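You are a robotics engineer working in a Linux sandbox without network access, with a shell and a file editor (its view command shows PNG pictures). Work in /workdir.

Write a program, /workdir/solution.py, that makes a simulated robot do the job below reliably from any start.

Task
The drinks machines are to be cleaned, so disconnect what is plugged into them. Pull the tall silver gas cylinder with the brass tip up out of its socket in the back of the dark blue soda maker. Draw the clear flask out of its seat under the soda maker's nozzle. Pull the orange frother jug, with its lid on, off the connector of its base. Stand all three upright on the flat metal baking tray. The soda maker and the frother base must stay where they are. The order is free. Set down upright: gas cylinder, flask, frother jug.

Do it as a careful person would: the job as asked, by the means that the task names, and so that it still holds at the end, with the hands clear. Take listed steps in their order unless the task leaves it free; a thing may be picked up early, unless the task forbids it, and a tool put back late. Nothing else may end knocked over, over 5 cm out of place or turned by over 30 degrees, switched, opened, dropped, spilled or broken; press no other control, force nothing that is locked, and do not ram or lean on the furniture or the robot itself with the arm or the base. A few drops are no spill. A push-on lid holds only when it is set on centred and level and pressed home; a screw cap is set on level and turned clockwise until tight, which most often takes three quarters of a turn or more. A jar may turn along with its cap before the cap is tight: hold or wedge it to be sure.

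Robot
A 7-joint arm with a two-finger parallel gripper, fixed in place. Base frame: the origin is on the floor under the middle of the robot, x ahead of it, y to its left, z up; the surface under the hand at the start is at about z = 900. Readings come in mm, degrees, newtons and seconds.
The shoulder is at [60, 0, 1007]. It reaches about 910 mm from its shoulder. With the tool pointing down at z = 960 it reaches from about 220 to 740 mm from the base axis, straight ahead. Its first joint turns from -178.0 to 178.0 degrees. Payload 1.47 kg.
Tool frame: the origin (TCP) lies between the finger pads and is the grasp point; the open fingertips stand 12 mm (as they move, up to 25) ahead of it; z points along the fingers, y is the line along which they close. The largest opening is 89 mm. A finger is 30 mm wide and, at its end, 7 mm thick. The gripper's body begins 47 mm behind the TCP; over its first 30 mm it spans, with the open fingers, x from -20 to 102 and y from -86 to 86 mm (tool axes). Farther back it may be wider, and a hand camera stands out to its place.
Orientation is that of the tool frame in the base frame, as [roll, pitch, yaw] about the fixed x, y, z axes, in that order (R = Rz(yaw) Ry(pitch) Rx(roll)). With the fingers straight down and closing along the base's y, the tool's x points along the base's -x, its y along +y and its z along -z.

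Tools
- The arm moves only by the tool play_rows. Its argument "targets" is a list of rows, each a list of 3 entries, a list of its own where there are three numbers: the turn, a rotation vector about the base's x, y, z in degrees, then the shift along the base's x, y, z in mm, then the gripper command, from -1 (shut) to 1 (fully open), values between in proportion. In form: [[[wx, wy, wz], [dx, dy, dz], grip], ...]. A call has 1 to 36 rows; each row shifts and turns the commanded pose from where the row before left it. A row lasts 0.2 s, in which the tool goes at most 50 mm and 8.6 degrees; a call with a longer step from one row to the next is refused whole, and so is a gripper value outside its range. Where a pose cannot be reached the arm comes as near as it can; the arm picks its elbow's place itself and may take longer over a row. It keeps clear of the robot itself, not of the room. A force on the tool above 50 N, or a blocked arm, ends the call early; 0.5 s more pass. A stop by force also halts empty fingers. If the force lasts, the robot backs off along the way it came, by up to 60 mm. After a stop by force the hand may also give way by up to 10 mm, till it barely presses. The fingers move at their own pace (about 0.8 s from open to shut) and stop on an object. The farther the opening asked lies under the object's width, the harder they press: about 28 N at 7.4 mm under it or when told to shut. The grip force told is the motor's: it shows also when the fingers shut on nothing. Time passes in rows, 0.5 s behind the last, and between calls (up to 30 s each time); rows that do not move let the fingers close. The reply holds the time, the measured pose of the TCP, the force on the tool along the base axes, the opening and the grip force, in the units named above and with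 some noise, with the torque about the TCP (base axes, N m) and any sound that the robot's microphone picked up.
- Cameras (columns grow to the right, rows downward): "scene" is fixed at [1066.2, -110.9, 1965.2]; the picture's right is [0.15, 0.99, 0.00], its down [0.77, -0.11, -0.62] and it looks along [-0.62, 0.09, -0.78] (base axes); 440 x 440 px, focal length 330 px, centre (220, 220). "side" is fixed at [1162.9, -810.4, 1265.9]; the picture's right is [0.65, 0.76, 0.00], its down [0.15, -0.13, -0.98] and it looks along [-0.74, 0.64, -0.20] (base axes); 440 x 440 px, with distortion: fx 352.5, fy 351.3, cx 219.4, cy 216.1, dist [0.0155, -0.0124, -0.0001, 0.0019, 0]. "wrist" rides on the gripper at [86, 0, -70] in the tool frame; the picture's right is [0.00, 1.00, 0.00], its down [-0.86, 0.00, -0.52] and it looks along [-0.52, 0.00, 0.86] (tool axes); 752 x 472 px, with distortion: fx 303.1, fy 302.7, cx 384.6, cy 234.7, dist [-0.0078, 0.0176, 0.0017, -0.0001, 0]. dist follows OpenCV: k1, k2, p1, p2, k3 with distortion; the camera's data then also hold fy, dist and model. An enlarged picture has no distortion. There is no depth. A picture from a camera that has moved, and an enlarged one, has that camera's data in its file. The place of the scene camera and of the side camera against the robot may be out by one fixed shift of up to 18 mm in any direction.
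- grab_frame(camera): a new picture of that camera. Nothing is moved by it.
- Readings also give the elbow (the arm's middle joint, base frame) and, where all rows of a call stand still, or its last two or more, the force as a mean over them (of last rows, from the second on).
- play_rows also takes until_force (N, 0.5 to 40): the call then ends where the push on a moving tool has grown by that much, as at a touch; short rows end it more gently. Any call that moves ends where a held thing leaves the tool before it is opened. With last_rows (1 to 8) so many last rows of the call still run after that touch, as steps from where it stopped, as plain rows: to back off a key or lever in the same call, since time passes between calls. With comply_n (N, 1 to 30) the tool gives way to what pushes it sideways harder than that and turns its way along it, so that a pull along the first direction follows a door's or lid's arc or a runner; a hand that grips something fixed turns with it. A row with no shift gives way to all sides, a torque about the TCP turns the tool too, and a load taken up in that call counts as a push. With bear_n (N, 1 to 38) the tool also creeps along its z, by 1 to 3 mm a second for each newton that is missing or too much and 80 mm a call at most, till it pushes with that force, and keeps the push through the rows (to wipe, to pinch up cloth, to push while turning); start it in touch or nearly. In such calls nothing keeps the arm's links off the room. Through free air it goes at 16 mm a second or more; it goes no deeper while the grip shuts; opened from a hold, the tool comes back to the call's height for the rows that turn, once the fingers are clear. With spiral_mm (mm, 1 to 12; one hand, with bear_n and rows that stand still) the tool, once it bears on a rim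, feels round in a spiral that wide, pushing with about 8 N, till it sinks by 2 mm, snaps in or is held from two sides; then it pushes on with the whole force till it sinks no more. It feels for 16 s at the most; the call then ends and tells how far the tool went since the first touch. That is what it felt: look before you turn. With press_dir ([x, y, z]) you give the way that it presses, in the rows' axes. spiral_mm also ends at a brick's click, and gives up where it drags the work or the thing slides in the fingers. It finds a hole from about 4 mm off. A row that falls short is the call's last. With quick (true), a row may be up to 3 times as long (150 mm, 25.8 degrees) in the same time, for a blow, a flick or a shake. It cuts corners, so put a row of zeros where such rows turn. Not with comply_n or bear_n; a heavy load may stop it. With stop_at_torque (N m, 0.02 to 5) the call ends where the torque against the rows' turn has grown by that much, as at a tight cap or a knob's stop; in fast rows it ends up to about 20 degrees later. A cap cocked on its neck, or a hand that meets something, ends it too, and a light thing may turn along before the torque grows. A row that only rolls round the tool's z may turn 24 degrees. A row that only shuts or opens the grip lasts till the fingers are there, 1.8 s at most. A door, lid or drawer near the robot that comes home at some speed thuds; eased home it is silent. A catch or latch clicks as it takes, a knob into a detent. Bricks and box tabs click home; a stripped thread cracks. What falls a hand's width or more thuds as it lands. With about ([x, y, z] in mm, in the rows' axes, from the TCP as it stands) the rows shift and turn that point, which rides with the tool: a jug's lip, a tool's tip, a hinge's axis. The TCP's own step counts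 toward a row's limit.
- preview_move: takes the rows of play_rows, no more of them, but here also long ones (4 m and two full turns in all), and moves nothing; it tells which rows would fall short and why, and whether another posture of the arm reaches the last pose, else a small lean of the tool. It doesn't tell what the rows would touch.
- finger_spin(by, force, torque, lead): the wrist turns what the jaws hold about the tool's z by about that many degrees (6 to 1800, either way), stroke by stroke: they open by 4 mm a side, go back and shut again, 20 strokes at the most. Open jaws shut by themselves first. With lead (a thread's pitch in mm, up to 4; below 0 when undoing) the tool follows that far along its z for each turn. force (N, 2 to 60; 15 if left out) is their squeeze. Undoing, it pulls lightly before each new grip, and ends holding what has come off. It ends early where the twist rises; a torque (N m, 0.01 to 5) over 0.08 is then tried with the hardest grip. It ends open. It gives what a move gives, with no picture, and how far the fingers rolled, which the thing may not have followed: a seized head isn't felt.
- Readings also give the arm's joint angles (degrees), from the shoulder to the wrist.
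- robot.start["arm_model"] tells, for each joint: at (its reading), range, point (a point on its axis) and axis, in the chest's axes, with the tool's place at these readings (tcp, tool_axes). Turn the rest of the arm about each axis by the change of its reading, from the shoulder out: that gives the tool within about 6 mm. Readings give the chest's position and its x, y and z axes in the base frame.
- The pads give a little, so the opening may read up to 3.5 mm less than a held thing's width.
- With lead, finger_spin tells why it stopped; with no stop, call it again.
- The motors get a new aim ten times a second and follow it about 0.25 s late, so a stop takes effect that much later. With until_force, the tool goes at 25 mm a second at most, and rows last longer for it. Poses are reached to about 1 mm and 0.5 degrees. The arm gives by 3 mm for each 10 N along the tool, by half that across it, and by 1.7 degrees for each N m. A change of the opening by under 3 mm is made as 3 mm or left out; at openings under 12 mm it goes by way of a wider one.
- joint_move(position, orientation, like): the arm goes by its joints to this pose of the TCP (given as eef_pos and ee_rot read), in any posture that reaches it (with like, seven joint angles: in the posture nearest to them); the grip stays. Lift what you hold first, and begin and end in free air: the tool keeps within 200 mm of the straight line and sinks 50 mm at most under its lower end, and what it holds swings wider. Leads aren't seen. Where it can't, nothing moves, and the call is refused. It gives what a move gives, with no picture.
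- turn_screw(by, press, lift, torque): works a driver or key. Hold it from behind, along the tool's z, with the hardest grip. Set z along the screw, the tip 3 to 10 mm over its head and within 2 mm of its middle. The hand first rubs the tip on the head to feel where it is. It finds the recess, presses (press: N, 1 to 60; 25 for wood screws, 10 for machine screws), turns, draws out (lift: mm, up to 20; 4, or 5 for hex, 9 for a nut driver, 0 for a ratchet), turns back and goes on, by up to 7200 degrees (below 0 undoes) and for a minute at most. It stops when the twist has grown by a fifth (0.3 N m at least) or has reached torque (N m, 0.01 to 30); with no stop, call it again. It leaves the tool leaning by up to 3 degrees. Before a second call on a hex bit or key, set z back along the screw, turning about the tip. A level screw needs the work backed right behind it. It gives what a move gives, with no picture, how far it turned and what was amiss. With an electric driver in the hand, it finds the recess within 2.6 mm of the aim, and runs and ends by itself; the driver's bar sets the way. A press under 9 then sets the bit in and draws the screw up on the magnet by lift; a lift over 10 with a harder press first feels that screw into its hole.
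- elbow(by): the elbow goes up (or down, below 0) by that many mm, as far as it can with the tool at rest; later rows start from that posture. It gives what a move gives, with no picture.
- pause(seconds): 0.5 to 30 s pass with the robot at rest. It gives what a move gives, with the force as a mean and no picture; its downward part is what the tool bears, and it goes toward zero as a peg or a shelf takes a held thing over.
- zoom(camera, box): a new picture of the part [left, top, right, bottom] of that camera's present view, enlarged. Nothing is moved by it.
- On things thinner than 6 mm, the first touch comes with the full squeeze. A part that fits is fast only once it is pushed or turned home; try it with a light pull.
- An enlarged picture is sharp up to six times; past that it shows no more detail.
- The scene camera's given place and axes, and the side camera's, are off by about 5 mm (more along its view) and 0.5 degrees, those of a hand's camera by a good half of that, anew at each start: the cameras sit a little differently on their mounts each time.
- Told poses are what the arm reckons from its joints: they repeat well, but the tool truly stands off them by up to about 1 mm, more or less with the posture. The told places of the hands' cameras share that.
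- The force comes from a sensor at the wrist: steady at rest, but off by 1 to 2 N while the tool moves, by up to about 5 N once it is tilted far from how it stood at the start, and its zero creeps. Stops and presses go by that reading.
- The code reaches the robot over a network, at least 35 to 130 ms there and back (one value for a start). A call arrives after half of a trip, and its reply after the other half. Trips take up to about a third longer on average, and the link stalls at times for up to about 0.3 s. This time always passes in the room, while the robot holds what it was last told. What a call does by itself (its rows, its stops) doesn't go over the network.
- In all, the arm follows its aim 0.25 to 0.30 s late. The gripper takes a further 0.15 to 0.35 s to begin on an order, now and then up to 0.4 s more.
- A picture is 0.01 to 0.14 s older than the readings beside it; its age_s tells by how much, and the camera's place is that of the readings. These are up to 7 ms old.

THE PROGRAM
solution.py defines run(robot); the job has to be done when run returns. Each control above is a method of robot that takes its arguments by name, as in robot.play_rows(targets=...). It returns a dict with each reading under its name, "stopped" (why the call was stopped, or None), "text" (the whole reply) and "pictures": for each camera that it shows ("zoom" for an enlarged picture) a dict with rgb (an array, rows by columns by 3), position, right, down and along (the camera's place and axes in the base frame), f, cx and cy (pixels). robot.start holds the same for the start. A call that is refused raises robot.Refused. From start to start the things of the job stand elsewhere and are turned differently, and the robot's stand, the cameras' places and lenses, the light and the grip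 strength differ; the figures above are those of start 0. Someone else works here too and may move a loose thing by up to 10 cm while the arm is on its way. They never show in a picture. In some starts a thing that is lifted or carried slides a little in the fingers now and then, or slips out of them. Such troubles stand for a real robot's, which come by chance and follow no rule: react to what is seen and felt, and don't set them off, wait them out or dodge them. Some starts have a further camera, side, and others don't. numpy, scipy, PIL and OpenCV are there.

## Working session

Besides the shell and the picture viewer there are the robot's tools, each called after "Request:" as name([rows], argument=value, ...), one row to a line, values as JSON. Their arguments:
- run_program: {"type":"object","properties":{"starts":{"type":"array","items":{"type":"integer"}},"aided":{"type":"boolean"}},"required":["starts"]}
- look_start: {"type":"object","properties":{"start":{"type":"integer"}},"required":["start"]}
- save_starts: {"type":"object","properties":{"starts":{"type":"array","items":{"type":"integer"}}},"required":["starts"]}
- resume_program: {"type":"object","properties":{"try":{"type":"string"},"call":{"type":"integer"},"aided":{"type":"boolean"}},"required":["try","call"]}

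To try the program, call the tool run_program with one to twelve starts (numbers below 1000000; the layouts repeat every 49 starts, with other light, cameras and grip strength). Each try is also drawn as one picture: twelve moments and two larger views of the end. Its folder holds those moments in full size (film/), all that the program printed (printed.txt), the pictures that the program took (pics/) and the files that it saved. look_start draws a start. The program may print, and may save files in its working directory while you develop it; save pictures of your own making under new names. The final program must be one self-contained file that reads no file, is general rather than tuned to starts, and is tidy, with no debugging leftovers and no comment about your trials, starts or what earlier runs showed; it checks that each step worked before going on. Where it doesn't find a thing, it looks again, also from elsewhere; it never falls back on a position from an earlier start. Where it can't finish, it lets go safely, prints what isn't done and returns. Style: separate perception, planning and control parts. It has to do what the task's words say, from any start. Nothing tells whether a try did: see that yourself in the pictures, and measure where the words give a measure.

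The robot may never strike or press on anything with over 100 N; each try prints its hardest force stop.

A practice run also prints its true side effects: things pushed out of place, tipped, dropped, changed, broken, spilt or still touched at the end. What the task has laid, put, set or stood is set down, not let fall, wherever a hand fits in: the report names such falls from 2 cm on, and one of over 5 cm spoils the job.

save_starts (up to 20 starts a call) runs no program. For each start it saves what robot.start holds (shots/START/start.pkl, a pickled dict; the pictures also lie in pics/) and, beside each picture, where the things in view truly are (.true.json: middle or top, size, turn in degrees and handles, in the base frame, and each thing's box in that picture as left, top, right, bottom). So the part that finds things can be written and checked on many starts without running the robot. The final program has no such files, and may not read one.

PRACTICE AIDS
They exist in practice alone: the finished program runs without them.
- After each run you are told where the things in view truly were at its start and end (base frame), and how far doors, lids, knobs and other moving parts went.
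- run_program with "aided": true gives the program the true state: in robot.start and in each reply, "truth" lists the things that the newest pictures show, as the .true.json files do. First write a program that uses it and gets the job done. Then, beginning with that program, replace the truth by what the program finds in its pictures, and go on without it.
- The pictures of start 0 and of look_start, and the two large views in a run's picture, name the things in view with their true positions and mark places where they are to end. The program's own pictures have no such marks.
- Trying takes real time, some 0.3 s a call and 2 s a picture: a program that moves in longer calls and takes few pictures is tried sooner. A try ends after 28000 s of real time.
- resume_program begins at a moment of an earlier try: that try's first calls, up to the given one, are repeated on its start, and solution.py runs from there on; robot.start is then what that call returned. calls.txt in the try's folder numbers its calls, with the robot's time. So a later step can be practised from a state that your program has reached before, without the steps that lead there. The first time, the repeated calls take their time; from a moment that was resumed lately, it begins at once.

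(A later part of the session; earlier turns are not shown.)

```bash
cd /workdir && cut -c1-230 runs/017_start0/printed.txt | head -330
```

```text
   TRUTH lettuce heart leaf [640.0, 35.0, 911.0] 90.0 -> [700.0, 35.0, 912.0] 90.0 tilt 0
  FIND tray True Thing(name='tray', x=np.float64(554.0), y=np.float64(-452.0), yaw=np.float64(0.20000000000000195), foot=np.float64(900.0), seated=())
  FIND citrus press True Thing(name='citrus press', x=np.float64(514.0), y=np.float64(-158.0), yaw=np.float64(-0.20000000000000018), foot=np.float64(900.0), seated=())
  FIND soda maker True Thing(name='soda maker', x=np.float64(478.0), y=np.float64(348.0), yaw=np.float64(8.2), foot=np.float64(900.0), seated=('flask', 'gas cylinder'))
  FIND frother base True Thing(name='frother base', x=np.float64(540.0), y=np.float64(482.0), yaw=np.float64(90.2), foot=np.float64(900.0), seated=('frother jug',))
   see scene tray,ress,aker,base | tray 27.1/-0.1/d13 ress 27.8/0.4/d13 aker 29.8/-0.5/d14 base 29.6/-0.5/d14 h0.00
   see side tray,ress,aker,base | tray 23.5/-0.3/d11 ress 24.0/-0.1/d11 aker 24.1/-0.6/d11 base 23.4/-0.6/d12 h0.00
   see wrist ress,aker | tray 1.7/-0.2/d5 ress 1.8/-0.2/d4 aker 0.3/-0.6/d4 base 0.8/-0.4/d5 h0.00
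== inspect tray [14s]
  PLAN 69 goals m  0s
 #1 rows16 [-112 -337  -80] [ -9 -36 -27]  t17.4 [295.6, -309.8, 1154.7] F [-0.3, 0.0, 0.1] T [0.0, -0.03, 0.01] w 88.7 0.1  
   see scene tray,ress,aker,base | tray 1.6/-0.2/d4 ress 1.7/-0.3/d4 aker 0.2/-0.6/d4 base 0.7/-0.4/d5 h0.00
   see wrist tray,ress | tray 2.0/0.0/d3 ress 0.9/-0.2/d3 aker 1.9/-0.4/d3 base 2.0/-0.2/d4 h0.00
== inspect frother base [40s]
  PLAN 12 goals m  1s
 #4 rows32 [  4 750  75] [ 3 13 30]  t26.3 [299.2, 439.9, 1229.3] F [0.1, -0.1, 0.3] T [0.01, 0.04, 0.01] w 88.7 0.0  
   see scene tray,ress,aker,base | tray 2.0/-0.0/d3 ress 0.9/-0.2/d3 aker 1.8/-0.5/d3 base 1.9/-0.3/d4 h0.00
   see wrist aker,base | tray 2.0/0.0/d3 ress 0.9/-0.2/d2 aker 1.8/-0.4/d3 base 1.7/-0.3/d3 h0.76
== inspect frother base [57s]
  PLAN 11 goals mm  4s
 #7 rows19 [ 48  63 -31] [ 54   6 -58]  t36.5 [348.2, 503.2, 1198.4] F [0.0, -0.1, 0.2] T [0.01, -0.01, 0.01] w 88.7 0.1  
 #8 rows19 [ 48  63 -31] [ 54   6 -58]  t41.0 [395.9, 565.8, 1166.4] F [-0.7, -0.2, 0.6] T [0.0, 0.0, 0.01] w 88.7 0.0  
   see scene tray,ress,aker,base | tray 2.0/-0.0/d3 ress 1.0/-0.2/d2 aker 1.8/-0.4/d3 base 1.6/-0.3/d3 h0.76
   see wrist base | tray 0.7/0.1/d1 ress 1.0/-0.1/d1 aker 0.3/-0.3/d1 base 0.8/-0.3/d1 h0.78
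 #11 rows10 [ 36 -76 -48] [ 10   3 -39]  t45.0 [432.1, 489.2, 1118.0] F [-0.6, 0.3, 0.4] T [0.0, -0.02, -0.01] w 88.7 0.0  
   see scene tray,ress,aker,base | tray 0.7/0.0/d1 ress 0.9/-0.1/d1 aker 0.3/-0.3/d1 base 0.8/-0.3/d1 h0.78
   see wrist aker,base | tray 0.4/0.0/d1 ress 1.0/-0.1/d1 aker 0.4/-0.3/d1 base 1.1/-0.5/d1 h0.81
== fetch frother jug [93s]
  PLAN 21 goals m [ 552.  533. 1008.] az-10 p36 o28 c80 0s
  PLAN 49 goals mmm [ 495. -504.  987.] az20 p36 o28 c8 4s
 #14 rows3 [0 0 0] [0 0 0]  t60.2 [432.0, 489.4, 1118.0] F [-0.6, 0.3, 0.3] T [-0.01, -0.03, -0.01] w 28.1 0.0  
 #15 rows4 [ 78  30 -36] [1 4 7]  t61.7 [509.8, 519.4, 1082.6] F [-0.9, 0.0, 0.3] T [0.01, -0.05, 0.02] w 28.1 0.2  
   see scene tray,ress,aker,base | tray 0.4/0.0/d1 ress 0.9/-0.1/d1 aker 0.4/-0.3/d1 base 1.1/-0.4/d1 h0.81
   see wrist base | tray 0.4/0.0/d1 ress 1.0/-0.2/d1 aker 0.5/-0.3/d1 base 1.0/-0.3/d1 h0.81
 #18 rows5 [  6  20 -48] [0 0 0]  t65.9 [515.5, 539.5, 1035.4] F [-0.6, 0.2, 1.0] T [0.01, 0.02, 0.0] w 28.1 0.1  
   see scene tray,ress,aker,base | tray 0.4/0.0/d1 ress 0.9/-0.2/d1 aker 0.5/-0.4/d1 base 1.0/-0.3/d1 h0.81
   see wrist base | tray 0.3/0.0/d1 ress 1.0/-0.2/d1 aker 0.5/-0.4/d1 base 1.0/-0.3/d1 h0.81
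 #21 rows13 [ 36  -6 -28] [0 0 0]  t70.6 [551.7, 532.7, 1007.4] F [-0.7, 0.1, 0.1] T [0.0, -0.06, 0.01] w 28.1 0.0  
   see scene tray,ress,aker,base | tray 0.3/0.0/d1 ress 0.9/-0.2/d1 aker 0.5/-0.4/d1 base 1.0/-0.3/d1 h0.81
   see wrist base | tray 0.4/0.0/d1 ress 0.9/-0.2/d1 aker 0.5/-0.4/d1 base 1.0/-0.2/d1 h0.81
== grip [147s]
 #24 pause  t73.0 [551.4, 532.9, 1007.5] F [-0.8, 0.2, 0.1] T [-0.01, -0.08, 0.01] w 28.1 0.0  
 #25 rows3 [0 0 0] [0 0 0]  t74.9 [551.4, 533.4, 1006.8] F [-0.6, 0.7, 0.5] T [0.08, -0.01, 0.04] w 12.1 28.2  
   HELD [ 20. -59.   6.] tilt 0 yaw 100
   TRUTH frother lid [560.0, 450.0, 1057.0] 90.0 -> [561.0, 450.0, 1083.0] 90.0 tilt 0
 #26 rows8 [ 0  0 26] [0 0 0]  t77.4 [551.6, 533.4, 1032.7] F [-0.7, 0.1, -3.4] T [0.3, 0.01, 0.0] w 12.1 28.0  
   HELD [ 20. -59. -20.] tilt 0 yaw 100
 #27 pause  t78.5 [551.7, 533.3, 1032.6] F [-0.6, 0.1, -3.6] T [0.31, 0.01, 0.01] w 12.1 27.4  
   HELD [ 32. -52. 171.] tilt 0 yaw 113
   TRUTH frother lid [561.0, 450.0, 1083.0] 90.0 -> [579.0, 454.0, 1275.0] 103.0 tilt 0
 #28 rows18 [  0   0 191] [ 0  0 13]  t87.1 [551.3, 533.4, 1224.4] F [-0.7, 0.2, -3.8] T [0.28, 0.05, -0.03] w 12.1 28.3  
== deliver [186s]
   HELD [-128. -187.  219.] tilt 1 yaw 110
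   TRUTH frother lid [579.0, 454.0, 1275.0] 103.0 -> [442.0, 320.0, 1514.0] 113.0 tilt 1
 #29 rows18 [-151 -141  239] [ 0  0 10]  t91.6 [400.7, 392.7, 1463.6] F [-0.6, 0.0, -3.8] T [0.28, 0.11, -0.02] w 12.1 27.5  
   HELD [ 20. -59. -21.] tilt 1 yaw 100
   HELD [ 20. -59. -21.] tilt 1 yaw 100
   see scene tray,ress,aker | tray 0.4/0.0/d1 ress 0.9/-0.2/d1 aker 0.5/-0.4/d1 h0.81
   see wrist  | tray 0.4/0.0/d1 ress 0.9/-0.2/d1 aker 0.5/-0.4/d1 h0.81
   HELD [-241. -564. -100.] tilt 8 yaw 162
   TRUTH frother lid [443.0, 320.0, 1514.0] 113.0 -> [315.0, -203.0, 1433.0] 175.0 tilt 8
 #32 rows35 [-173 -606  -75] [ 0  0 60]  t100.2 [228.2, -213.9, 1387.6] F [-0.2, 0.5, -3.4] T [-0.05, 0.27, -0.03] w 12.1 27.8  
   HELD [ 20. -58. -25.] tilt 7 yaw 102
   HELD [ 20. -58. -24.] tilt 7 yaw 102
   see scene tray,ress,aker | tray 0.4/0.0/d1 ress 0.8/-0.2/d1 aker 0.5/-0.4/d1 h0.81
   see wrist aker | tray 0.5/0.0/d1 ress 0.7/-0.2/d1 aker 0.4/-0.4/d1 h0.81
   HELD [-243. -257. -257.] tilt 8 yaw 50
   TRUTH frother lid [315.0, -204.0, 1433.0] 175.0 -> [421.0, -539.0, 1200.0] 123.0 tilt 8
 #35 rows21 [ 132 -261 -232] [  0   0 -53]  t106.1 [360.2, -475.7, 1155.5] F [-0.5, -0.1, -4.0] T [0.27, 0.12, 0.01] w 12.1 28.3  
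   HELD [ 21. -59. -24.] tilt 8 yaw 102
   HELD [ 21. -59. -24.] tilt 7 yaw 102
   see scene tray,ress,aker | tray 0.5/0.0/d1 ress 0.7/-0.2/d1 aker 0.4/-0.4/d1 h0.81
   see wrist tray,ress | tray 0.8/0.0/d1 ress 0.6/-0.2/d1 aker 0.3/-0.4/d1 h0.81
   HELD [ 138. -131. -153.] tilt 8 yaw 102
   TRUTH frother lid [421.0, -539.0, 1200.0] 123.0 -> [556.0, -567.0, 1071.0] 122.0 tilt 8
 #38 rows17 [ 135  -28 -129] [0 0 0]  t115.4 [495.6, -503.9, 1025.8] F [-0.6, -0.1, -3.7] T [0.26, 0.14, 0.0] w 12.1 27.7  
   HELD [ 21. -58. -24.] tilt 8 yaw 103
   HELD [ 21. -58. -24.] tilt 8 yaw 103
   see scene tray,ress,aker | tray 0.8/0.0/d1 ress 0.6/-0.2/d1 aker 0.3/-0.4/d1 h0.81
   see wrist tray | tray 1.1/0.0/d1 ress 0.6/-0.2/d1 aker 0.4/-0.4/d1 h0.81
== lower [273s]
   HELD [ 21. -58. -24.] tilt 8 yaw 103
 #41 pause  t117.3 [495.3, -503.9, 1026.1] F [-0.4, 0.0, -3.7] T [0.25, 0.16, -0.01] w 12.1 27.5  
   HELD [ 21. -59. -54.] tilt 7 yaw 103
   TRUTH frother lid [556.0, -567.0, 1072.0] 122.0 -> [556.0, -567.0, 1041.0] 122.0 tilt 7
   TRUTH juice glass [740.0, -240.0, 945.0] 180.0 -> [730.0, -130.0, 945.0] 180.0 tilt 0
 #42 rows22 [  0   0 -47] [0 0 0]  t121.1 [495.2, -503.8, 995.2] F [-0.1, -0.4, -2.0] T [0.16, -0.04, 0.01] w 12.1 27.5 STOP stopped in row 16: the force on the tool changed by as much as was asked; the commanded pose now lies on 
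   HELD [ 22. -59. -23.] tilt 7 yaw 103
   TRUTH juice glass [730.0, -130.0, 945.0] 180.0 -> [740.0, -240.0, 945.0] 180.0 tilt 0
   TRUTH juice glass [740.0, -240.0, 945.0] 180.0 -> [730.0, -130.0, 945.0] 180.0 tilt 0
 #43 rows2 [ 0  0 -1] [0 0 0]  t122.2 [495.1, -503.7, 995.1] F [-0.9, 0.1, -1.3] T [0.14, -0.03, -0.03] w 12.1 27.9  
   HELD [ 22. -59. -23.] tilt 7 yaw 103
   TRUTH juice glass [730.0, -130.0, 945.0] 180.0 -> [740.0, -240.0, 945.0] 180.0 tilt 0
   TRUTH juice glass [740.0, -240.0, 945.0] 180.0 -> [730.0, -130.0, 945.0] 180.0 tilt 0
 #44 pause  t123.3 [495.1, -503.7, 995.0] F [-1.0, -0.2, -0.9] T [0.16, -0.05, 0.01] w 12.1 27.9  
   HELD [ 21. -58. -23.] tilt 7 yaw 103
   TRUTH juice glass [730.0, -130.0, 945.0] 180.0 -> [740.0, -240.0, 945.0] 180.0 tilt 0
   TRUTH juice glass [740.0, -240.0, 945.0] 180.0 -> [730.0, -130.0, 945.0] 180.0 tilt 0
 #45 rows2 [ 0  0 -1] [0 0 0]  t124.4 [494.8, -503.6, 994.5] F [-1.6, 0.3, 0.5] T [0.12, -0.19, 0.0] w 12.1 27.8  
   HELD [ 21. -59. -22.] tilt 7 yaw 103
   TRUTH juice glass [730.0, -130.0, 945.0] 180.0 -> [740.0, -240.0, 945.0] 180.0 tilt 0
   TRUTH juice glass [740.0, -240.0, 945.0] 180.0 -> [730.0, -130.0, 945.0] 180.0 tilt 0
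 #46 pause  t125.5 [494.8, -503.6, 994.4] F [-1.5, 0.5, 1.3] T [0.09, -0.18, 0.01] w 12.1 28.0  
   HELD [ 21. -59. -22.] tilt 7 yaw 103
   TRUTH juice glass [730.0, -130.0, 945.0] 180.0 -> [740.0, -240.0, 945.0] 180.0 tilt 0
   TRUTH juice glass [740.0, -240.0, 945.0] 180.0 -> [730.0, -130.0, 945.0] 180.0 tilt 0
   HELD [ 21. -59. -22.] tilt 7 yaw 103
   TRUTH juice glass [730.0, -130.0, 945.0] 180.0 -> [740.0, -240.0, 945.0] 180.0 tilt 0
   TRUTH juice glass [740.0, -240.0, 945.0] 180.0 -> [730.0, -130.0, 945.0] 180.0 tilt 0
   see scene tray,ress,aker | tray 1.1/0.0/d1 ress 0.6/-0.2/d1 aker 0.4/-0.4/d1 h0.81
   see wrist tray | tray 1.2/0.0/d1 ress 0.6/-0.2/d1 aker 0.4/-0.4/d1 h0.81
   HELD [ 21. -57. -28.] tilt 0 yaw 89
   TRUTH frother lid [555.0, -567.0, 1041.0] 122.0 -> [541.0, -573.0, 1037.0] 118.0 tilt 0
   TRUTH juice glass [730.0, -130.0, 945.0] 180.0 -> [740.0, -240.0, 945.0] 180.0 tilt 0
   TRUTH juice glass [740.0, -240.0, 945.0] 180.0 -> [730.0, -130.0, 945.0] 180.0 tilt 0
 #49 rows3 [0 0 0] [0 0 0]  t128.9 [494.8, -503.5, 993.8] F [-0.7, 0.0, 0.2] T [0.01, -0.06, -0.02] w 28.4 0.0  
   TRUTH juice glass [730.0, -130.0, 945.0] 180.0 -> [740.0, -240.0, 945.0] 180.0 tilt 0
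 #50 rows5 [-34 -12  27] [1 1 0]  t131.5 [461.4, -516.1, 1020.6] F [-0.6, 0.1, 0.0] T [0.0, -0.07, -0.03] w 28.4 0.0  
 #51 rows2 [-1  0  0] [-1 -1  0]  t132.6 [460.0, -515.8, 1021.3] F [-0.5, 0.0, 0.0] T [0.01, -0.05, -0.02] w 28.4 0.1  
 #52 rows9 [-42  27  74] [0 0 0]  t137.2 [418.7, -488.8, 1095.3] F [-0.6, -0.1, 0.4] T [0.01, -0.02, -0.01] w 28.4 0.0  
   see scene tray,ress,aker, jug | tray 1.2/0.0/d1 ress 0.6/-0.2/d1 aker 0.4/-0.4/d1  jug 1.3/3.2/d3 h0.81
   see wrist tray,ress, jug | tray 1.3/0.0/d1 ress 0.6/-0.2/d1 aker 0.4/-0.4/d1  jug 1.3/1.2/d2 h0.81
== fetch flask [322s]
  PLAN 11 goals mmmm [ 519.  289. 1126.] az107 p5 o62 c44 8s
  PLAN 44 goals memem [ 597. -454. 1109.] az-33 p5 o62 c24 7s
 #55 rows3 [0 0 0] [0 0 0]  t162.0 [418.8, -488.9, 1095.0] F [-0.6, 0.0, 0.0] T [0.01, -0.06, -0.03] w 62.4 0.0  
 #56 rows31 [-176  107   71] [-80 -42  91]  t169.2 [241.9, -381.4, 1165.6] F [-0.4, -0.6, 0.2] T [0.07, -0.04, 0.01] w 62.4 0.0  
   see scene tray,ress,aker, jug | tray 1.3/0.0/d1 ress 0.6/-0.2/d1 aker 0.4/-0.4/d1  jug 1.3/1.1/d1 h0.81
   see wrist tray,ress | tray 0.9/0.0/d1 ress 0.7/-0.2/d1 aker 0.5/-0.4/d1  jug 1.5/1.2/d1 h0.81
 #59 rows20 [-63 446  38] [-52  36  38]  t175.2 [179.5, 65.0, 1203.4] F [-0.1, 0.4, 0.0] T [-0.06, -0.02, 0.0] w 62.4 0.0  
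   see scene tray,ress,aker, jug | tray 0.9/0.0/d1 ress 0.7/-0.3/d1 aker 0.5/-0.4/d1  jug 1.5/1.1/d1 h0.81
   see wrist tray, jug | tray 0.9/0.0/d1 ress 0.6/-0.3/d1 aker 0.5/-0.4/d1  jug 1.5/0.8/d1 h0.81
   TRUTH lettuce heart leaf [700.0, 35.0, 912.0] 90.0 -> [640.0, 35.0, 911.0] 90.0 tilt 0
   TRUTH lettuce heart leaf [640.0, 35.0, 911.0] 90.0 -> [700.0, 35.0, 912.0] 90.0 tilt 0
 #62 rows29 [264 141 -85] [ 65  41 -94]  t182.8 [442.6, 205.3, 1118.0] F [-0.6, -0.7, -0.2] T [0.05, -0.06, -0.11] w 62.4 0.0  
   TRUTH lettuce heart leaf [700.0, 35.0, 912.0] 90.0 -> [640.0, 35.0, 911.0] 90.0 tilt 0
   TRUTH lettuce heart leaf [640.0, 35.0, 911.0] 90.0 -> [700.0, 35.0, 912.0] 90.0 tilt 0
   TRUTH lettuce heart leaf [700.0, 35.0, 912.0] 90.0 -> [640.0, 35.0, 911.0] 90.0 tilt 0
   TRUTH lettuce heart leaf [640.0, 35.0, 911.0] 90.0 -> [700.0, 35.0, 912.0] 90.0 tilt 0
   see scene tray,ress,aker, jug | tray 0.9/-0.0/d1 ress 0.6/-0.3/d1 aker 0.5/-0.4/d1  jug 1.5/0.8/d1 h0.81
   see wrist aker | tray 0.9/-0.0/d1 ress 0.6/-0.3/d1 aker 0.4/-0.4/d1  jug 1.4/0.8/d1 h0.81
   TRUTH lettuce heart leaf [700.0, 35.0, 912.0] 90.0 -> [640.0, 35.0, 911.0] 90.0 tilt 0
   TRUTH lettuce heart leaf [640.0, 35.0, 911.0] 90.0 -> [700.0, 35.0, 912.0] 90.0 tilt 0
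 #65 rows4 [79 -9 12] [ 9 12 -2]  t185.2 [522.4, 196.6, 1130.3] F [-0.6, -0.5, -0.3] T [0.06, -0.05, -0.11] w 62.4 0.1  
   TRUTH lettuce heart leaf [700.0, 35.0, 912.0] 90.0 -> [640.0, 35.0, 911.0] 90.0 tilt 0
   TRUTH lettuce heart leaf [640.0, 35.0, 911.0] 90.0 -> [700.0, 35.0, 912.0] 90.0 tilt 0
   TRUTH lettuce heart leaf [700.0, 35.0, 912.0] 90.0 -> [640.0, 35.0, 911.0] 90.0 tilt 0
   TRUTH lettuce heart leaf [640.0, 35.0, 911.0] 90.0 -> [700.0, 35.0, 912.0] 90.0 tilt 0
   see scene tray,ress,aker, jug | tray 0.9/-0.0/d1 ress 0.5/-0.3/d1 aker 0.4/-0.4/d1  jug 1.4/0.8/d1 h0.81
   see wrist aker | tray 0.9/-0.0/d1 ress 0.6/-0.3/d1 aker 0.5/-0.4/d1  jug 1.4/0.8/d1 h0.81
   TRUTH lettuce heart leaf [700.0, 35.0, 912.0] 90.0 -> [640.0, 35.0, 911.0] 90.0 tilt 0
   TRUTH lettuce heart leaf [640.0, 35.0, 911.0] 90.0 -> [700.0, 35.0, 912.0] 90.0 tilt 0
 #68 rows12 [11 44  0] [ 0  0 23]  t189.2 [532.9, 240.7, 1130.1] F [-0.7, -0.5, -0.1] T [0.02, -0.04, -0.16] w 62.4 0.1  
   TRUTH lettuce heart leaf [700.0, 35.0, 912.0] 90.0 -> [640.0, 35.0, 911.0] 90.0 tilt 0
   TRUTH lettuce heart leaf [640.0, 35.0, 911.0] 90.0 -> [700.0, 35.0, 912.0] 90.0 tilt 0
   TRUTH lettuce heart leaf [700.0, 35.0, 912.0] 90.0 -> [640.0, 35.0, 911.0] 90.0 tilt 0
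   TRUTH lettuce heart leaf [640.0, 35.0, 911.0] 90.0 -> [700.0, 35.0, 912.0] 90.0 tilt 0
   see scene tray,ress,aker, jug | tray 0.9/-0.0/d1 ress 0.5/-0.3/d1 aker 0.5/-0.4/d1  jug 1.4/0.8/d1 h0.81
   see wrist aker | tray 0.9/-0.0/d1 ress 0.5/-0.3/d1 aker 0.4/-0.4/d1  jug 1.4/0.8/d1 h0.81
   TRUTH lettuce heart leaf [700.0, 35.0, 912.0] 90.0 -> [640.0, 35.0, 911.0] 90.0 tilt 0
   TRUTH lettuce heart leaf [640.0, 35.0, 911.0] 90.0 -> [700.0, 35.0, 912.0] 90.0 tilt 0
 #71 rows14 [-14  48  -4] [0 0 0]  t193.6 [518.7, 287.8, 1126.2] F [-0.2, -0.8, -0.1] T [0.03, -0.04, -0.1] w 62.4 0.0  
   TRUTH lettuce heart leaf [700.0, 35.0, 912.0] 90.0 -> [640.0, 35.0, 911.0] 90.0 tilt 0
   TRUTH lettuce heart leaf [640.0, 35.0, 911.0] 90.0 -> [700.0, 35.0, 912.0] 90.0 tilt 0
   TRUTH lettuce heart leaf [700.0, 35.0, 912.0] 90.0 -> [640.0, 35.0, 911.0] 90.0 tilt 0
   TRUTH lettuce heart leaf [640.0, 35.0, 911.0] 90.0 -> [700.0, 35.0, 912.0] 90.0 tilt 0
   see scene tray,ress,aker, jug | tray 0.9/-0.0/d1 ress 0.5/-0.3/d1 aker 0.4/-0.4/d1  jug 1.4/0.8/d1 h0.81
   see wrist  | tray 0.9/-0.0/d1 ress 0.5/-0.3/d1 aker 0.4/-0.4/d1  jug 1.4/0.8/d1 h0.81
== grip [425s]
   TRUTH lettuce heart leaf [700.0, 35.0, 912.0] 90.0 -> [640.0, 35.0, 911.0] 90.0 tilt 0
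   TRUTH lettuce heart leaf [640.0, 35.0, 911.0] 90.0 -> [700.0, 35.0, 912.0] 90.0 tilt 0
 #74 pause  t195.6 [518.9, 287.6, 1126.1] F [-0.4, -0.4, -0.3] T [0.05, -0.03, -0.11] w 62.4 0.1  
   TRUTH lettuce heart leaf [700.0, 35.0, 912.0] 90.0 -> [640.0, 35.0, 911.0] 90.0 tilt 0
   TRUTH lettuce heart leaf [640.0, 35.0, 911.0] 90.0 -> [700.0, 35.0, 912.0] 90.0 tilt 0
 #75 rows3 [0 0 0] [0 0 0]  t197.5 [519.4, 288.1, 1125.8] F [-0.4, -0.7, -0.1] T [0.03, -0.03, -0.11] w 43.2 28.0  
   HELD [  8.   1. -88.] tilt 1 yaw -10
   TRUTH lettuce heart leaf [700.0, 35.0, 912.0] 90.0 -> [640.0, 35.0, 911.0] 90.0 tilt 0
   TRUTH lettuce heart leaf [640.0, 35.0, 911.0] 90.0 -> [700.0, 35.0, 912.0] 90.0 tilt 0
 #76 rows3 [ 0  1 10] [0 0 0]  t198.8 [518.4, 288.3, 1136.2] F [0.0, -0.5, -1.5] T [0.01, -0.03, -0.07] w 43.2 27.5  
   HELD [  7.   0. -98.] tilt 1 yaw -10
   TRUTH lettuce heart leaf [700.0, 35.0, 912.0] 90.0 -> [640.0, 35.0, 911.0] 90.0 tilt 0
   TRUTH lettuce heart leaf [640.0, 35.0, 911.0] 90.0 -> [700.0, 35.0, 912.0] 90.0 tilt 0
 #77 pause  t199.9 [518.4, 288.3, 1136.1] F [-0.3, -0.5, -1.5] T [0.03, -0.03, -0.11] w 43.2 27.6  
   HELD [-137.   -4. -103.] tilt 4 yaw -63
   TRUTH lettuce heart leaf [700.0, 35.0, 912.0] 90.0 -> [640.0, 35.0, 911.0] 90.0 tilt 0
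   TRUTH lettuce heart leaf [640.0, 35.0, 911.0] 90.0 -> [700.0, 35.0, 912.0] 90.0 tilt 0
 #78 rows30 [  41 -136    0] [  0   0 -58]  t207.4 [559.8, 153.2, 1135.6] F [-0.9, -0.3, -1.2] T [0.01, -0.03, -0.1] w 42.0 26.9  
   HELD [ 3. -2. 80.] tilt 4 yaw -31
   TRUTH lettuce heart leaf [700.0, 35.0, 912.0] 90.0 -> [640.0, 35.0, 911.0] 90.0 tilt 0
   TRUTH lettuce heart leaf [640.0, 35.0, 911.0] 90.0 -> [700.0, 35.0, 912.0] 90.0 tilt 0
 #79 rows17 [  0  -1 183] [  0   0 -30]  t215.8 [559.2, 152.2, 1318.9] F [-1.0, 0.0, -1.2] T [0.01, -0.02, -0.09] w 40.8 24.1  
== deliver [468s]
  PLAN 43 goals mmmm [ 595. -458. 1109.] az7 p5 o62 c24 6s
Setback: the planned way is no longer free.
== deliver [478s]
  PLAN 49 goals mmmm [ 595. -457. 1109.] az-3 p5 o62 c24 5s
   HELD [-149.   -8.  108.] tilt 4 yaw -10
 #80 rows15 [-142  -58  212] [ 0  0 -9]  t238.3 [417.6, 94.8, 1530.2] F [-0.7, 0.2, -1.0] T [0.0, 0.01, -0.05] w 40.8 24.2  
   HELD [   4.    2. -103.] tilt 4 yaw -1
   HELD [   4.    2. -103.] tilt 4 yaw -1
   see scene tray,ress,aker, jug | tray 0.9/-0.0/d1 ress 0.5/-0.3/d1 aker 0.4/-0.4/d1  jug 1.4/0.7/d1 h0.81
   see wrist  | tray 0.9/-0.0/d1 ress 0.5/-0.3/d1 aker 0.4/-0.4/d1  jug 1.4/0.7/d1 h0.81
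   HELD [-238. -416. -109.] tilt 4 yaw -78
 #83 rows26 [-164 -448    1] [  0   0 -77]  t244.9 [253.9, -352.2, 1530.6] F [-1.1, 1.0, -0.8] T [0.05, 0.01, 0.08] w 40.5 22.1  
   HELD [   4.   -1. -110.] tilt 4 yaw 0
   HELD [   4.   -1. -110.] tilt 4 yaw 0
   see scene tray,ress,aker, jug | tray 0.9/-0.0/d1 ress 0.5/-0.3/d1 aker 0.4/-0.4/d1  jug 1.4/0.7/d1 h0.81
   see wrist  | tray 0.9/-0.0/d1 ress 0.5/-0.3/d1 aker 0.4/-0.4/d1  jug 1.4/0.7/d1 h0.81
   HELD [ 163. -380. -444.] tilt 4 yaw -69
 #86 rows29 [-288 -291 -321] [  0   0 -69]  t252.2 [-34.1, -644.8, 1208.6] F [-0.6, 0.5, -1.1] T [-0.02, -0.04, 0.06] w 39.6 25.9  
   HELD [   3.    0. -122.] tilt 4 yaw 0
   HELD [   3.    0. -122.] tilt 4 yaw 0
   see scene tray,ress,aker, jug | tray 0.9/-0.0/d1 ress 0.5/-0.3/d1 aker 0.5/-0.4/d0  jug 1.4/0.7/d1 h0.81
   see wrist  | tray 0.9/-0.0/d1 ress 0.5/-0.3/d1 aker 0.5/-0.4/d0  jug 1.4/0.7/d1 h0.81
   HELD [-303.  153.  -60.] tilt 4 yaw 69
 #89 rows21 [325  97  62] [ 0  0 69]  t257.8 [291.2, -547.5, 1270.6] F [-1.8, 0.4, -0.9] T [0.03, -0.01, 0.17] w 39.6 25.6  
   HELD [ -93.  326. -327.] tilt 89 yaw 87
 #90 rows20 [305  91  58] [ 0  0 65]  t261.2 [524.8, -478.5, 1314.5] F [-1.5, 0.6, 0.7] T [0.03, 0.06, -0.04] w 0.0 20.4 STOP stopped in row 12: the held thing left the tool; the commanded pose is now the measured one 
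== lose [566s]
   TRUTH soda flask [558.0, -338.0, 944.0] 19.0 -> [529.0, -344.0, 942.0] 13.0 tilt 90
 #91 rows3 [0 0 0] [0 0 0]  t263.3 [525.0, -478.1, 1314.7] F [-1.3, 0.5, 0.3] T [0.01, 0.01, -0.02] w 62.1 0.1  
Setback: the flask slipped out of the fingers.
== look_around [570s]
  PLAN 29 goals m  0s
 #92 rows23 [-206  496   90] [-6 18 76]  t269.1 [319.0, 17.1, 1404.4] F [-0.4, -0.3, 0.0] T [0.04, -0.05, -0.04] w 62.1 0.1  
   see scene tray,ress,aker, jug | tray 0.9/-0.0/d1 ress 0.5/-0.3/d1 aker 0.5/-0.4/d0  jug 1.4/0.7/d1 h0.81
   see wrist aker | tray 0.9/-0.0/d1 ress 0.5/-0.3/d1 aker 0.5/-0.4/d0  jug 1.5/0.7/d1 h0.81
  FIND flask True Thing(name='flask', x=np.float64(876.0), y=np.float64(-92.0), yaw=np.float64(-18.0), foot=np.float64(900.0), seated=())
   see scene tray,ress,aker, jug | tray 0.9/-0.0/d1 ress 0.5/-0.3/d1 aker 0.5/-0.4/d0  jug 1.5/0.7/d1 lask 428.0/0.0/d37 h0.81
   see side tray,ress,aker, jug | tray 0.9/-0.0/d1 ress 0.5/-0.3/d1 aker 0.5/-0.4/d0  jug 1.4/0.7/d1 lask 428.0/0.0/d37 h0.81
   see wrist aker | tray 0.9/-0.0/d1 ress 0.5/-0.3/d1 aker 0.5/-0.3/d0  jug 1.4/0.7/d1 lask 428.0/0.0/d37 h0.81
== inspect flask [593s]
  PLAN 14 goals mm  3s
   TRUTH lettuce heart leaf [700.0, 35.0, 912.0] 90.0 -> [640.0, 35.0, 911.0] 90.0 tilt 0
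   TRUTH lettuce heart leaf [640.0, 35.0, 911.0] 90.0 -> [700.0, 35.0, 912.0] 90.0 tilt 0
 #98 rows10 [ 144   77 -132] [-24  31 -17]  t278.5 [462.9, 93.9, 1271.6] F [-0.3, -0.3, -0.3] T [0.06, -0.06, -0.01] w 62.1 0.0  
   TRUTH lettuce heart leaf [700.0, 35.0, 912.0] 90.0 -> [640.0, 35.0, 911.0] 90.0 tilt 0
   TRUTH lettuce heart leaf [640.0, 35.0, 911.0] 90.0 -> [700.0, 35.0, 912.0] 90.0 tilt 0
   TRUTH lettuce heart leaf [700.0, 35.0, 912.0] 90.0 -> [640.0, 35.0, 911.0] 90.0 tilt 0
   TRUTH lettuce heart leaf [640.0, 35.0, 911.0] 90.0 -> [700.0, 35.0, 912.0] 90.0 tilt 0
   see scene tray,ress,aker, jug | tray 0.9/-0.0/d1 ress 0.5/-0.3/d1 aker 0.5/-0.3/d0  jug 1.4/0.7/d1 lask 428.0/0.0/d37 h0.81
   see wrist aker | tray 0.9/-0.0/d1 ress 0.5/-0.3/d1 aker 0.5/-0.3/d0  jug 1.4/0.6/d1 lask 428.0/0.0/d37 h0.81
   TRUTH juice glass [740.0, -240.0, 945.0] 180.0 -> [730.0, -130.0, 945.0] 180.0 tilt 0
   TRUTH lettuce heart leaf [700.0, 35.0, 912.0] 90.0 -> [640.0, 35.0, 911.0] 90.0 tilt 0
   TRUTH orange half [855.0, -104.0, 932.0] -39.0 -> [855.0, -196.0, 932.0] -86.0 tilt 180
 #101 rows18 [ 270 -111 -110] [ -5 -30 -67]  t283.8 [733.1, -17.3, 1162.5] F [-1.1, 0.4, 0.4] T [0.0, -0.05, 0.01] w 62.1 0.0  
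   TRUTH lettuce heart leaf [640.0, 35.0, 911.0] 90.0 -> [700.0, 35.0, 912.0] 90.0 tilt 0
   TRUTH lettuce heart leaf [700.0, 35.0, 912.0] 90.0 -> [640.0, 35.0, 911.0] 90.0 tilt 0
   TRUTH orange half [855.0, -196.0, 932.0] -86.0 -> [855.0, -104.0, 932.0] -39.0 tilt 0
   TRUTH orange half [855.0, -104.0, 932.0] -39.0 -> [855.0, -196.0, 932.0] -86.0 tilt 180
   TRUTH lettuce heart leaf [640.0, 35.0, 911.0] 90.0 -> [700.0, 35.0, 912.0] 90.0 tilt 0
   TRUTH lettuce heart leaf [700.0, 35.0, 912.0] 90.0 -> [640.0, 35.0, 911.0] 90.0 tilt 0
   TRUTH orange half [855.0, -196.0, 932.0] -86.0 -> [855.0, -104.0, 932.0] -39.0 tilt 0
   TRUTH orange half [855.0, -104.0, 932.0] -39.0 -> [855.0, -196.0, 932.0] -86.0 tilt 180
   see scene tray,ress,aker, jug | tray 0.9/-0.0/d1 ress 0.5/-0.3/d0 aker 0.5/-0.3/d0  jug 1.4/0.6/d1 lask 428.0/0.0/d37 h0.81
   see wrist tray | tray 0.8/-0.0/d0 ress 0.6/-0.3/d0 aker 0.4/-0.3/d0  jug 1.3/0.6/d1 lask 428.0/0.0/d37 h0.81
== inspect flask [633s]
  PLAN 7 goals m  0s
   TRUTH lettuce heart leaf [640.0, 35.0, 911.0] 90.0 -> [700.0, 35.0, 912.0] 90.0 tilt 0
 #104 rows5 [-87  42  41] [-5 -9  1]  t287.1 [644.9, 25.4, 1203.6] F [-1.0, 0.2, 0.3] T [0.02, -0.01, 0.03] w 62.1 0.1  
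   TRUTH lettuce heart leaf [700.0, 35.0, 912.0] 90.0 -> [640.0, 35.0, 911.0] 90.0 tilt 0
   TRUTH lettuce heart leaf [640.0, 35.0, 911.0] 90.0 -> [700.0, 35.0, 912.0] 90.0 tilt 0
   TRUTH lettuce heart leaf [700.0, 35.0, 912.0] 90.0 -> [640.0, 35.0, 911.0] 90.0 tilt 0
   TRUTH lettuce heart leaf [640.0, 35.0, 911.0] 90.0 -> [700.0, 35.0, 912.0] 90.0 tilt 0
   see scene tray,ress,aker, jug | tray 0.8/-0.0/d0 ress 0.6/-0.3/d0 aker 0.4/-0.3/d0  jug 1.3/0.6/d1 lask 428.0/0.0/d37 h0.81
   see wrist tray | tray 0.8/-0.0/d0 ress 0.6/-0.3/d0 aker 0.4/-0.3/d0  jug 1.3/0.6/d1 lask 428.0/0.0/d37 h0.81
== fetch gas cylinder [642s]
  PLAN 21 goals mm [ 389.  280. 1212.] az12 p20 o44 c33 3s
  PLAN 43 goals mm [ 565. -427. 1195.] az12 p20 o44 c32 4s
   TRUTH lettuce heart leaf [700.0, 35.0, 912.0] 90.0 -> [640.0, 35.0, 911.0] 90.0 tilt 0
   TRUTH lettuce heart leaf [640.0, 35.0, 911.0] 90.0 -> [700.0, 35.0, 912.0] 90.0 tilt 0
 #107 rows3 [0 0 0] [0 0 0]  t301.9 [645.1, 24.9, 1203.5] F [-1.4, 0.5, 0.4] T [0.02, -0.03, 0.02] w 44.0 0.2  
 #108 rows17 [-310  235  103] [20  0 32]  t306.1 [334.3, 259.9, 1306.8] F [-0.9, 0.4, 0.1] T [-0.01, -0.05, -0.08] w 44.0 0.0  
   see scene tray,ress,aker, jug | tray 0.8/-0.0/d0 ress 0.6/-0.3/d0 aker 0.4/-0.3/d0  jug 1.3/0.6/d1 lask 428.0/0.0/d37 h0.81
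   see wrist aker | tray 0.7/-0.0/d0 ress 0.6/-0.3/d0 aker 0.4/-0.3/d0  jug 1.3/0.6/d1 lask 428.0/0.0/d37 h0.81
 #111 rows5 [ 14  12 -79] [-19  -8   5]  t308.7 [348.0, 271.2, 1226.2] F [-0.9, 0.2, 0.2] T [-0.01, -0.04, -0.06] w 44.0 0.0  
   see scene tray,ress,aker, jug | tray 0.7/-0.0/d0 ress 0.6/-0.3/d0 aker 0.4/-0.3/d0  jug 1.3/0.6/d1 lask 428.0/0.0/d37 h0.81
   see wrist aker | tray 0.7/-0.0/d0 ress 0.6/-0.3/d0 aker 0.4/-0.3/d0  jug 1.3/0.6/d1 lask 428.0/0.0/d37 h0.81
 #114 rows13 [ 41   9 -14] [0 0 0]  t312.8 [389.3, 280.5, 1212.5] F [-1.3, 0.3, 0.2] T [-0.01, -0.05, -0.08] w 44.0 0.0  
   see scene tray,ress,aker, jug | tray 0.7/-0.0/d0 ress 0.6/-0.3/d0 aker 0.4/-0.3/d0  jug 1.3/0.6/d1 lask 428.0/0.0/d37 h0.81
   see wrist aker | tray 0.7/-0.0/d0 ress 0.6/-0.3/d0 aker 0.4/-0.3/d0  jug 1.3/0.6/d1 lask 428.0/0.0/d37 h0.81
== grip [726s]
 #117 pause  t314.9 [389.2, 280.4, 1212.5] F [-1.1, 0.4, 0.1] T [-0.01, -0.06, -0.09] w 44.0 0.1  
 #118 rows3 [0 0 0] [0 0 0]  t316.8 [390.3, 280.2, 1213.3] F [0.1, 0.1, 2.8] T [0.0, -0.02, -0.02] w 23.6 27.8  
   HELD [  4.   0. -80.] tilt 0 yaw 85
 #119 rows17 [-1  0 61] [0 0 0]  t321.7 [388.5, 279.7, 1273.7] F [-0.8, 0.1, -8.9] T [0.0, 0.04, -0.03] w 23.6 27.6  
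   HELD [   5.   -1. -141.] tilt 0 yaw 85
 #120 pause  t322.8 [388.6, 279.6, 1273.5] F [-1.0, 0.1, -9.1] T [0.0, 0.02, -0.05] w 23.6 27.7  
   HELD [   7.    0. -140.] tilt 0 yaw 85
 #121 rows2 [1 0 1] [0 0 0]  t323.9 [389.9, 279.9, 1273.9] F [-0.8, 0.1, -9.3] T [0.0, 0.0, -0.05] w 23.6 27.3  
   HELD [ -38. -137.   18.] tilt 0 yaw 85
 #122 rows20 [ -14 -143  158] [0 0 0]  t333.4 [374.8, 136.5, 1433.0] F [-0.8, 0.4, -9.3] T [-0.02, 0.0, -0.08] w 23.6 28.1  
== deliver [791s]
   HELD [ -83. -307. -100.] tilt 1 yaw 73
 #123 rows18 [ -25 -317   42] [  0   0 -12]  t338.7 [350.1, -180.8, 1474.0] F [-1.1, 0.2, -9.3] T [0.0, 0.02, -0.03] w 23.6 27.8  
   HELD [   6.   -0. -141.] tilt 1 yaw 85
   HELD [   6.   -0. -141.] tilt 1 yaw 85
   see scene tray,ress,aker, jug | tray 0.7/-0.0/d0 ress 0.6/-0.3/d0 aker 0.4/-0.3/d0  jug 1.3/0.6/d1 lask 428.0/0.0/d37 h0.81
   see wrist tray,ress,aker, jug | tray 0.7/-0.0/d0 ress 0.6/-0.3/d0 aker 0.5/-0.3/d0  jug 1.1/0.6/d1 lask 428.0/0.0/d37 h0.81
   HELD [  77. -180. -247.] tilt 0 yaw 96
 #126 rows12 [  72 -181 -106] [ 0  0 12]  t342.9 [422.4, -362.3, 1367.6] F [-1.2, 0.1, -8.9] T [-0.01, 0.03, -0.05] w 23.6 27.5  
   HELD [   4.    1. -141.] tilt 0 yaw 84
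   HELD [   4.    1. -141.] tilt 0 yaw 84
   see scene tray,ress,aker, jug | tray 0.7/-0.0/d0 ress 0.6/-0.3/d0 aker 0.5/-0.3/d0  jug 1.1/0.6/d1 lask 428.0/0.0/d37 h0.81
   see wrist ress, jug | tray 0.7/-0.0/d0 ress 0.7/-0.3/d0 aker 0.4/-0.3/d0  jug 1.1/0.6/d1 lask 428.0/0.0/d37 h0.81
   HELD [  96.  -67. -236.] tilt 0 yaw 84
   TRUTH juice glass [730.0, -130.0, 945.0] 180.0 -> [740.0, -240.0, 945.0] 180.0 tilt 0
 #129 rows19 [ 143  -64 -133] [0 0 0]  t351.2 [525.6, -408.9, 1273.2] F [-1.2, 0.4, -3.8] T [-0.01, 0.08, -0.04] w 23.6 28.1 STOP stopped in row 14: the force on the tool changed by as much as was asked; the commanded pose now lie
Setback: stopped in row 14: the force on the tool changed by as much as was asked.
   HELD [-87.  66. -47.] tilt 0 yaw 84
 #130 rows14 [-103   47   94] [0 1 0]  t358.0 [422.5, -362.5, 1366.5] F [-0.9, 0.3, -9.1] T [0.0, 0.0, -0.08] w 23.6 27.7  
== deliver [881s]
  PLAN 40 goals m [ 601. -422. 1196.] az-28 p20 o44 c23 0s
   HELD [101. -63. -96.] tilt 0 yaw 44
 #131 rows12 [109 -40  45] [  0   0 -39]  t365.1 [530.9, -402.0, 1411.2] F [-1.1, 0.3, -9.2] T [0.02, -0.01, 0.02] w 23.6 28.2  
   HELD [   4.   -0. -141.] tilt 0 yaw 83
   HELD [   3.    1. -141.] tilt 0 yaw 83
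   see scene tray,ress,aker, jug | tray 0.7/-0.0/d0 ress 0.7/-0.3/d0 aker 0.5/-0.3/d0  jug 1.1/0.6/d1 lask 428.0/0.0/d37 h0.81
   see wrist  | tray 0.7/-0.0/d0 ress 0.7/-0.3/d0 aker 0.5/-0.3/d0  jug 1.1/0.6/d1 lask 428.0/0.0/d37 h0.81
   HELD [  81.   13. -317.] tilt 2 yaw 82
   TRUTH juice glass [740.0, -240.0, 945.0] 180.0 -> [730.0, -130.0, 945.0] 180.0 tilt 0
 #134 rows18 [  70  -20 -176] [ 0  0 -1]  t375.3 [600.5, -422.9, 1235.4] F [-0.9, 0.6, -8.8] T [0.06, 0.09, -0.03] w 23.6 27.5  
   HELD [   9.    0. -141.] tilt 2 yaw 83
   TRUTH juice glass [730.0, -130.0, 945.0] 180.0 -> [740.0, -240.0, 945.0] 180.0 tilt 0
   TRUTH juice glass [740.0, -240.0, 945.0] 180.0 -> [730.0, -130.0, 945.0] 180.0 tilt 0
   HELD [   9.    0. -141.] tilt 2 yaw 83
   TRUTH juice glass [730.0, -130.0, 945.0] 180.0 -> [740.0, -240.0, 945.0] 180.0 tilt 0
   TRUTH juice glass [740.0, -240.0, 945.0] 180.0 -> [730.0, -130.0, 945.0] 180.0 tilt 0
   see scene tray,ress,aker, jug | tray 0.7/-0.0/d0 ress 0.7/-0.3/d0 aker 0.5/-0.3/d0  jug 1.1/0.6/d1 lask 429.4/0.0/d37 h0.81
   see wrist  jug | tray 0.7/-0.0/d0 ress 0.6/-0.3/d0 aker 0.4/-0.3/d0  jug 1.1/0.6/d1 lask 429.4/0.0/d37 h0.81
```

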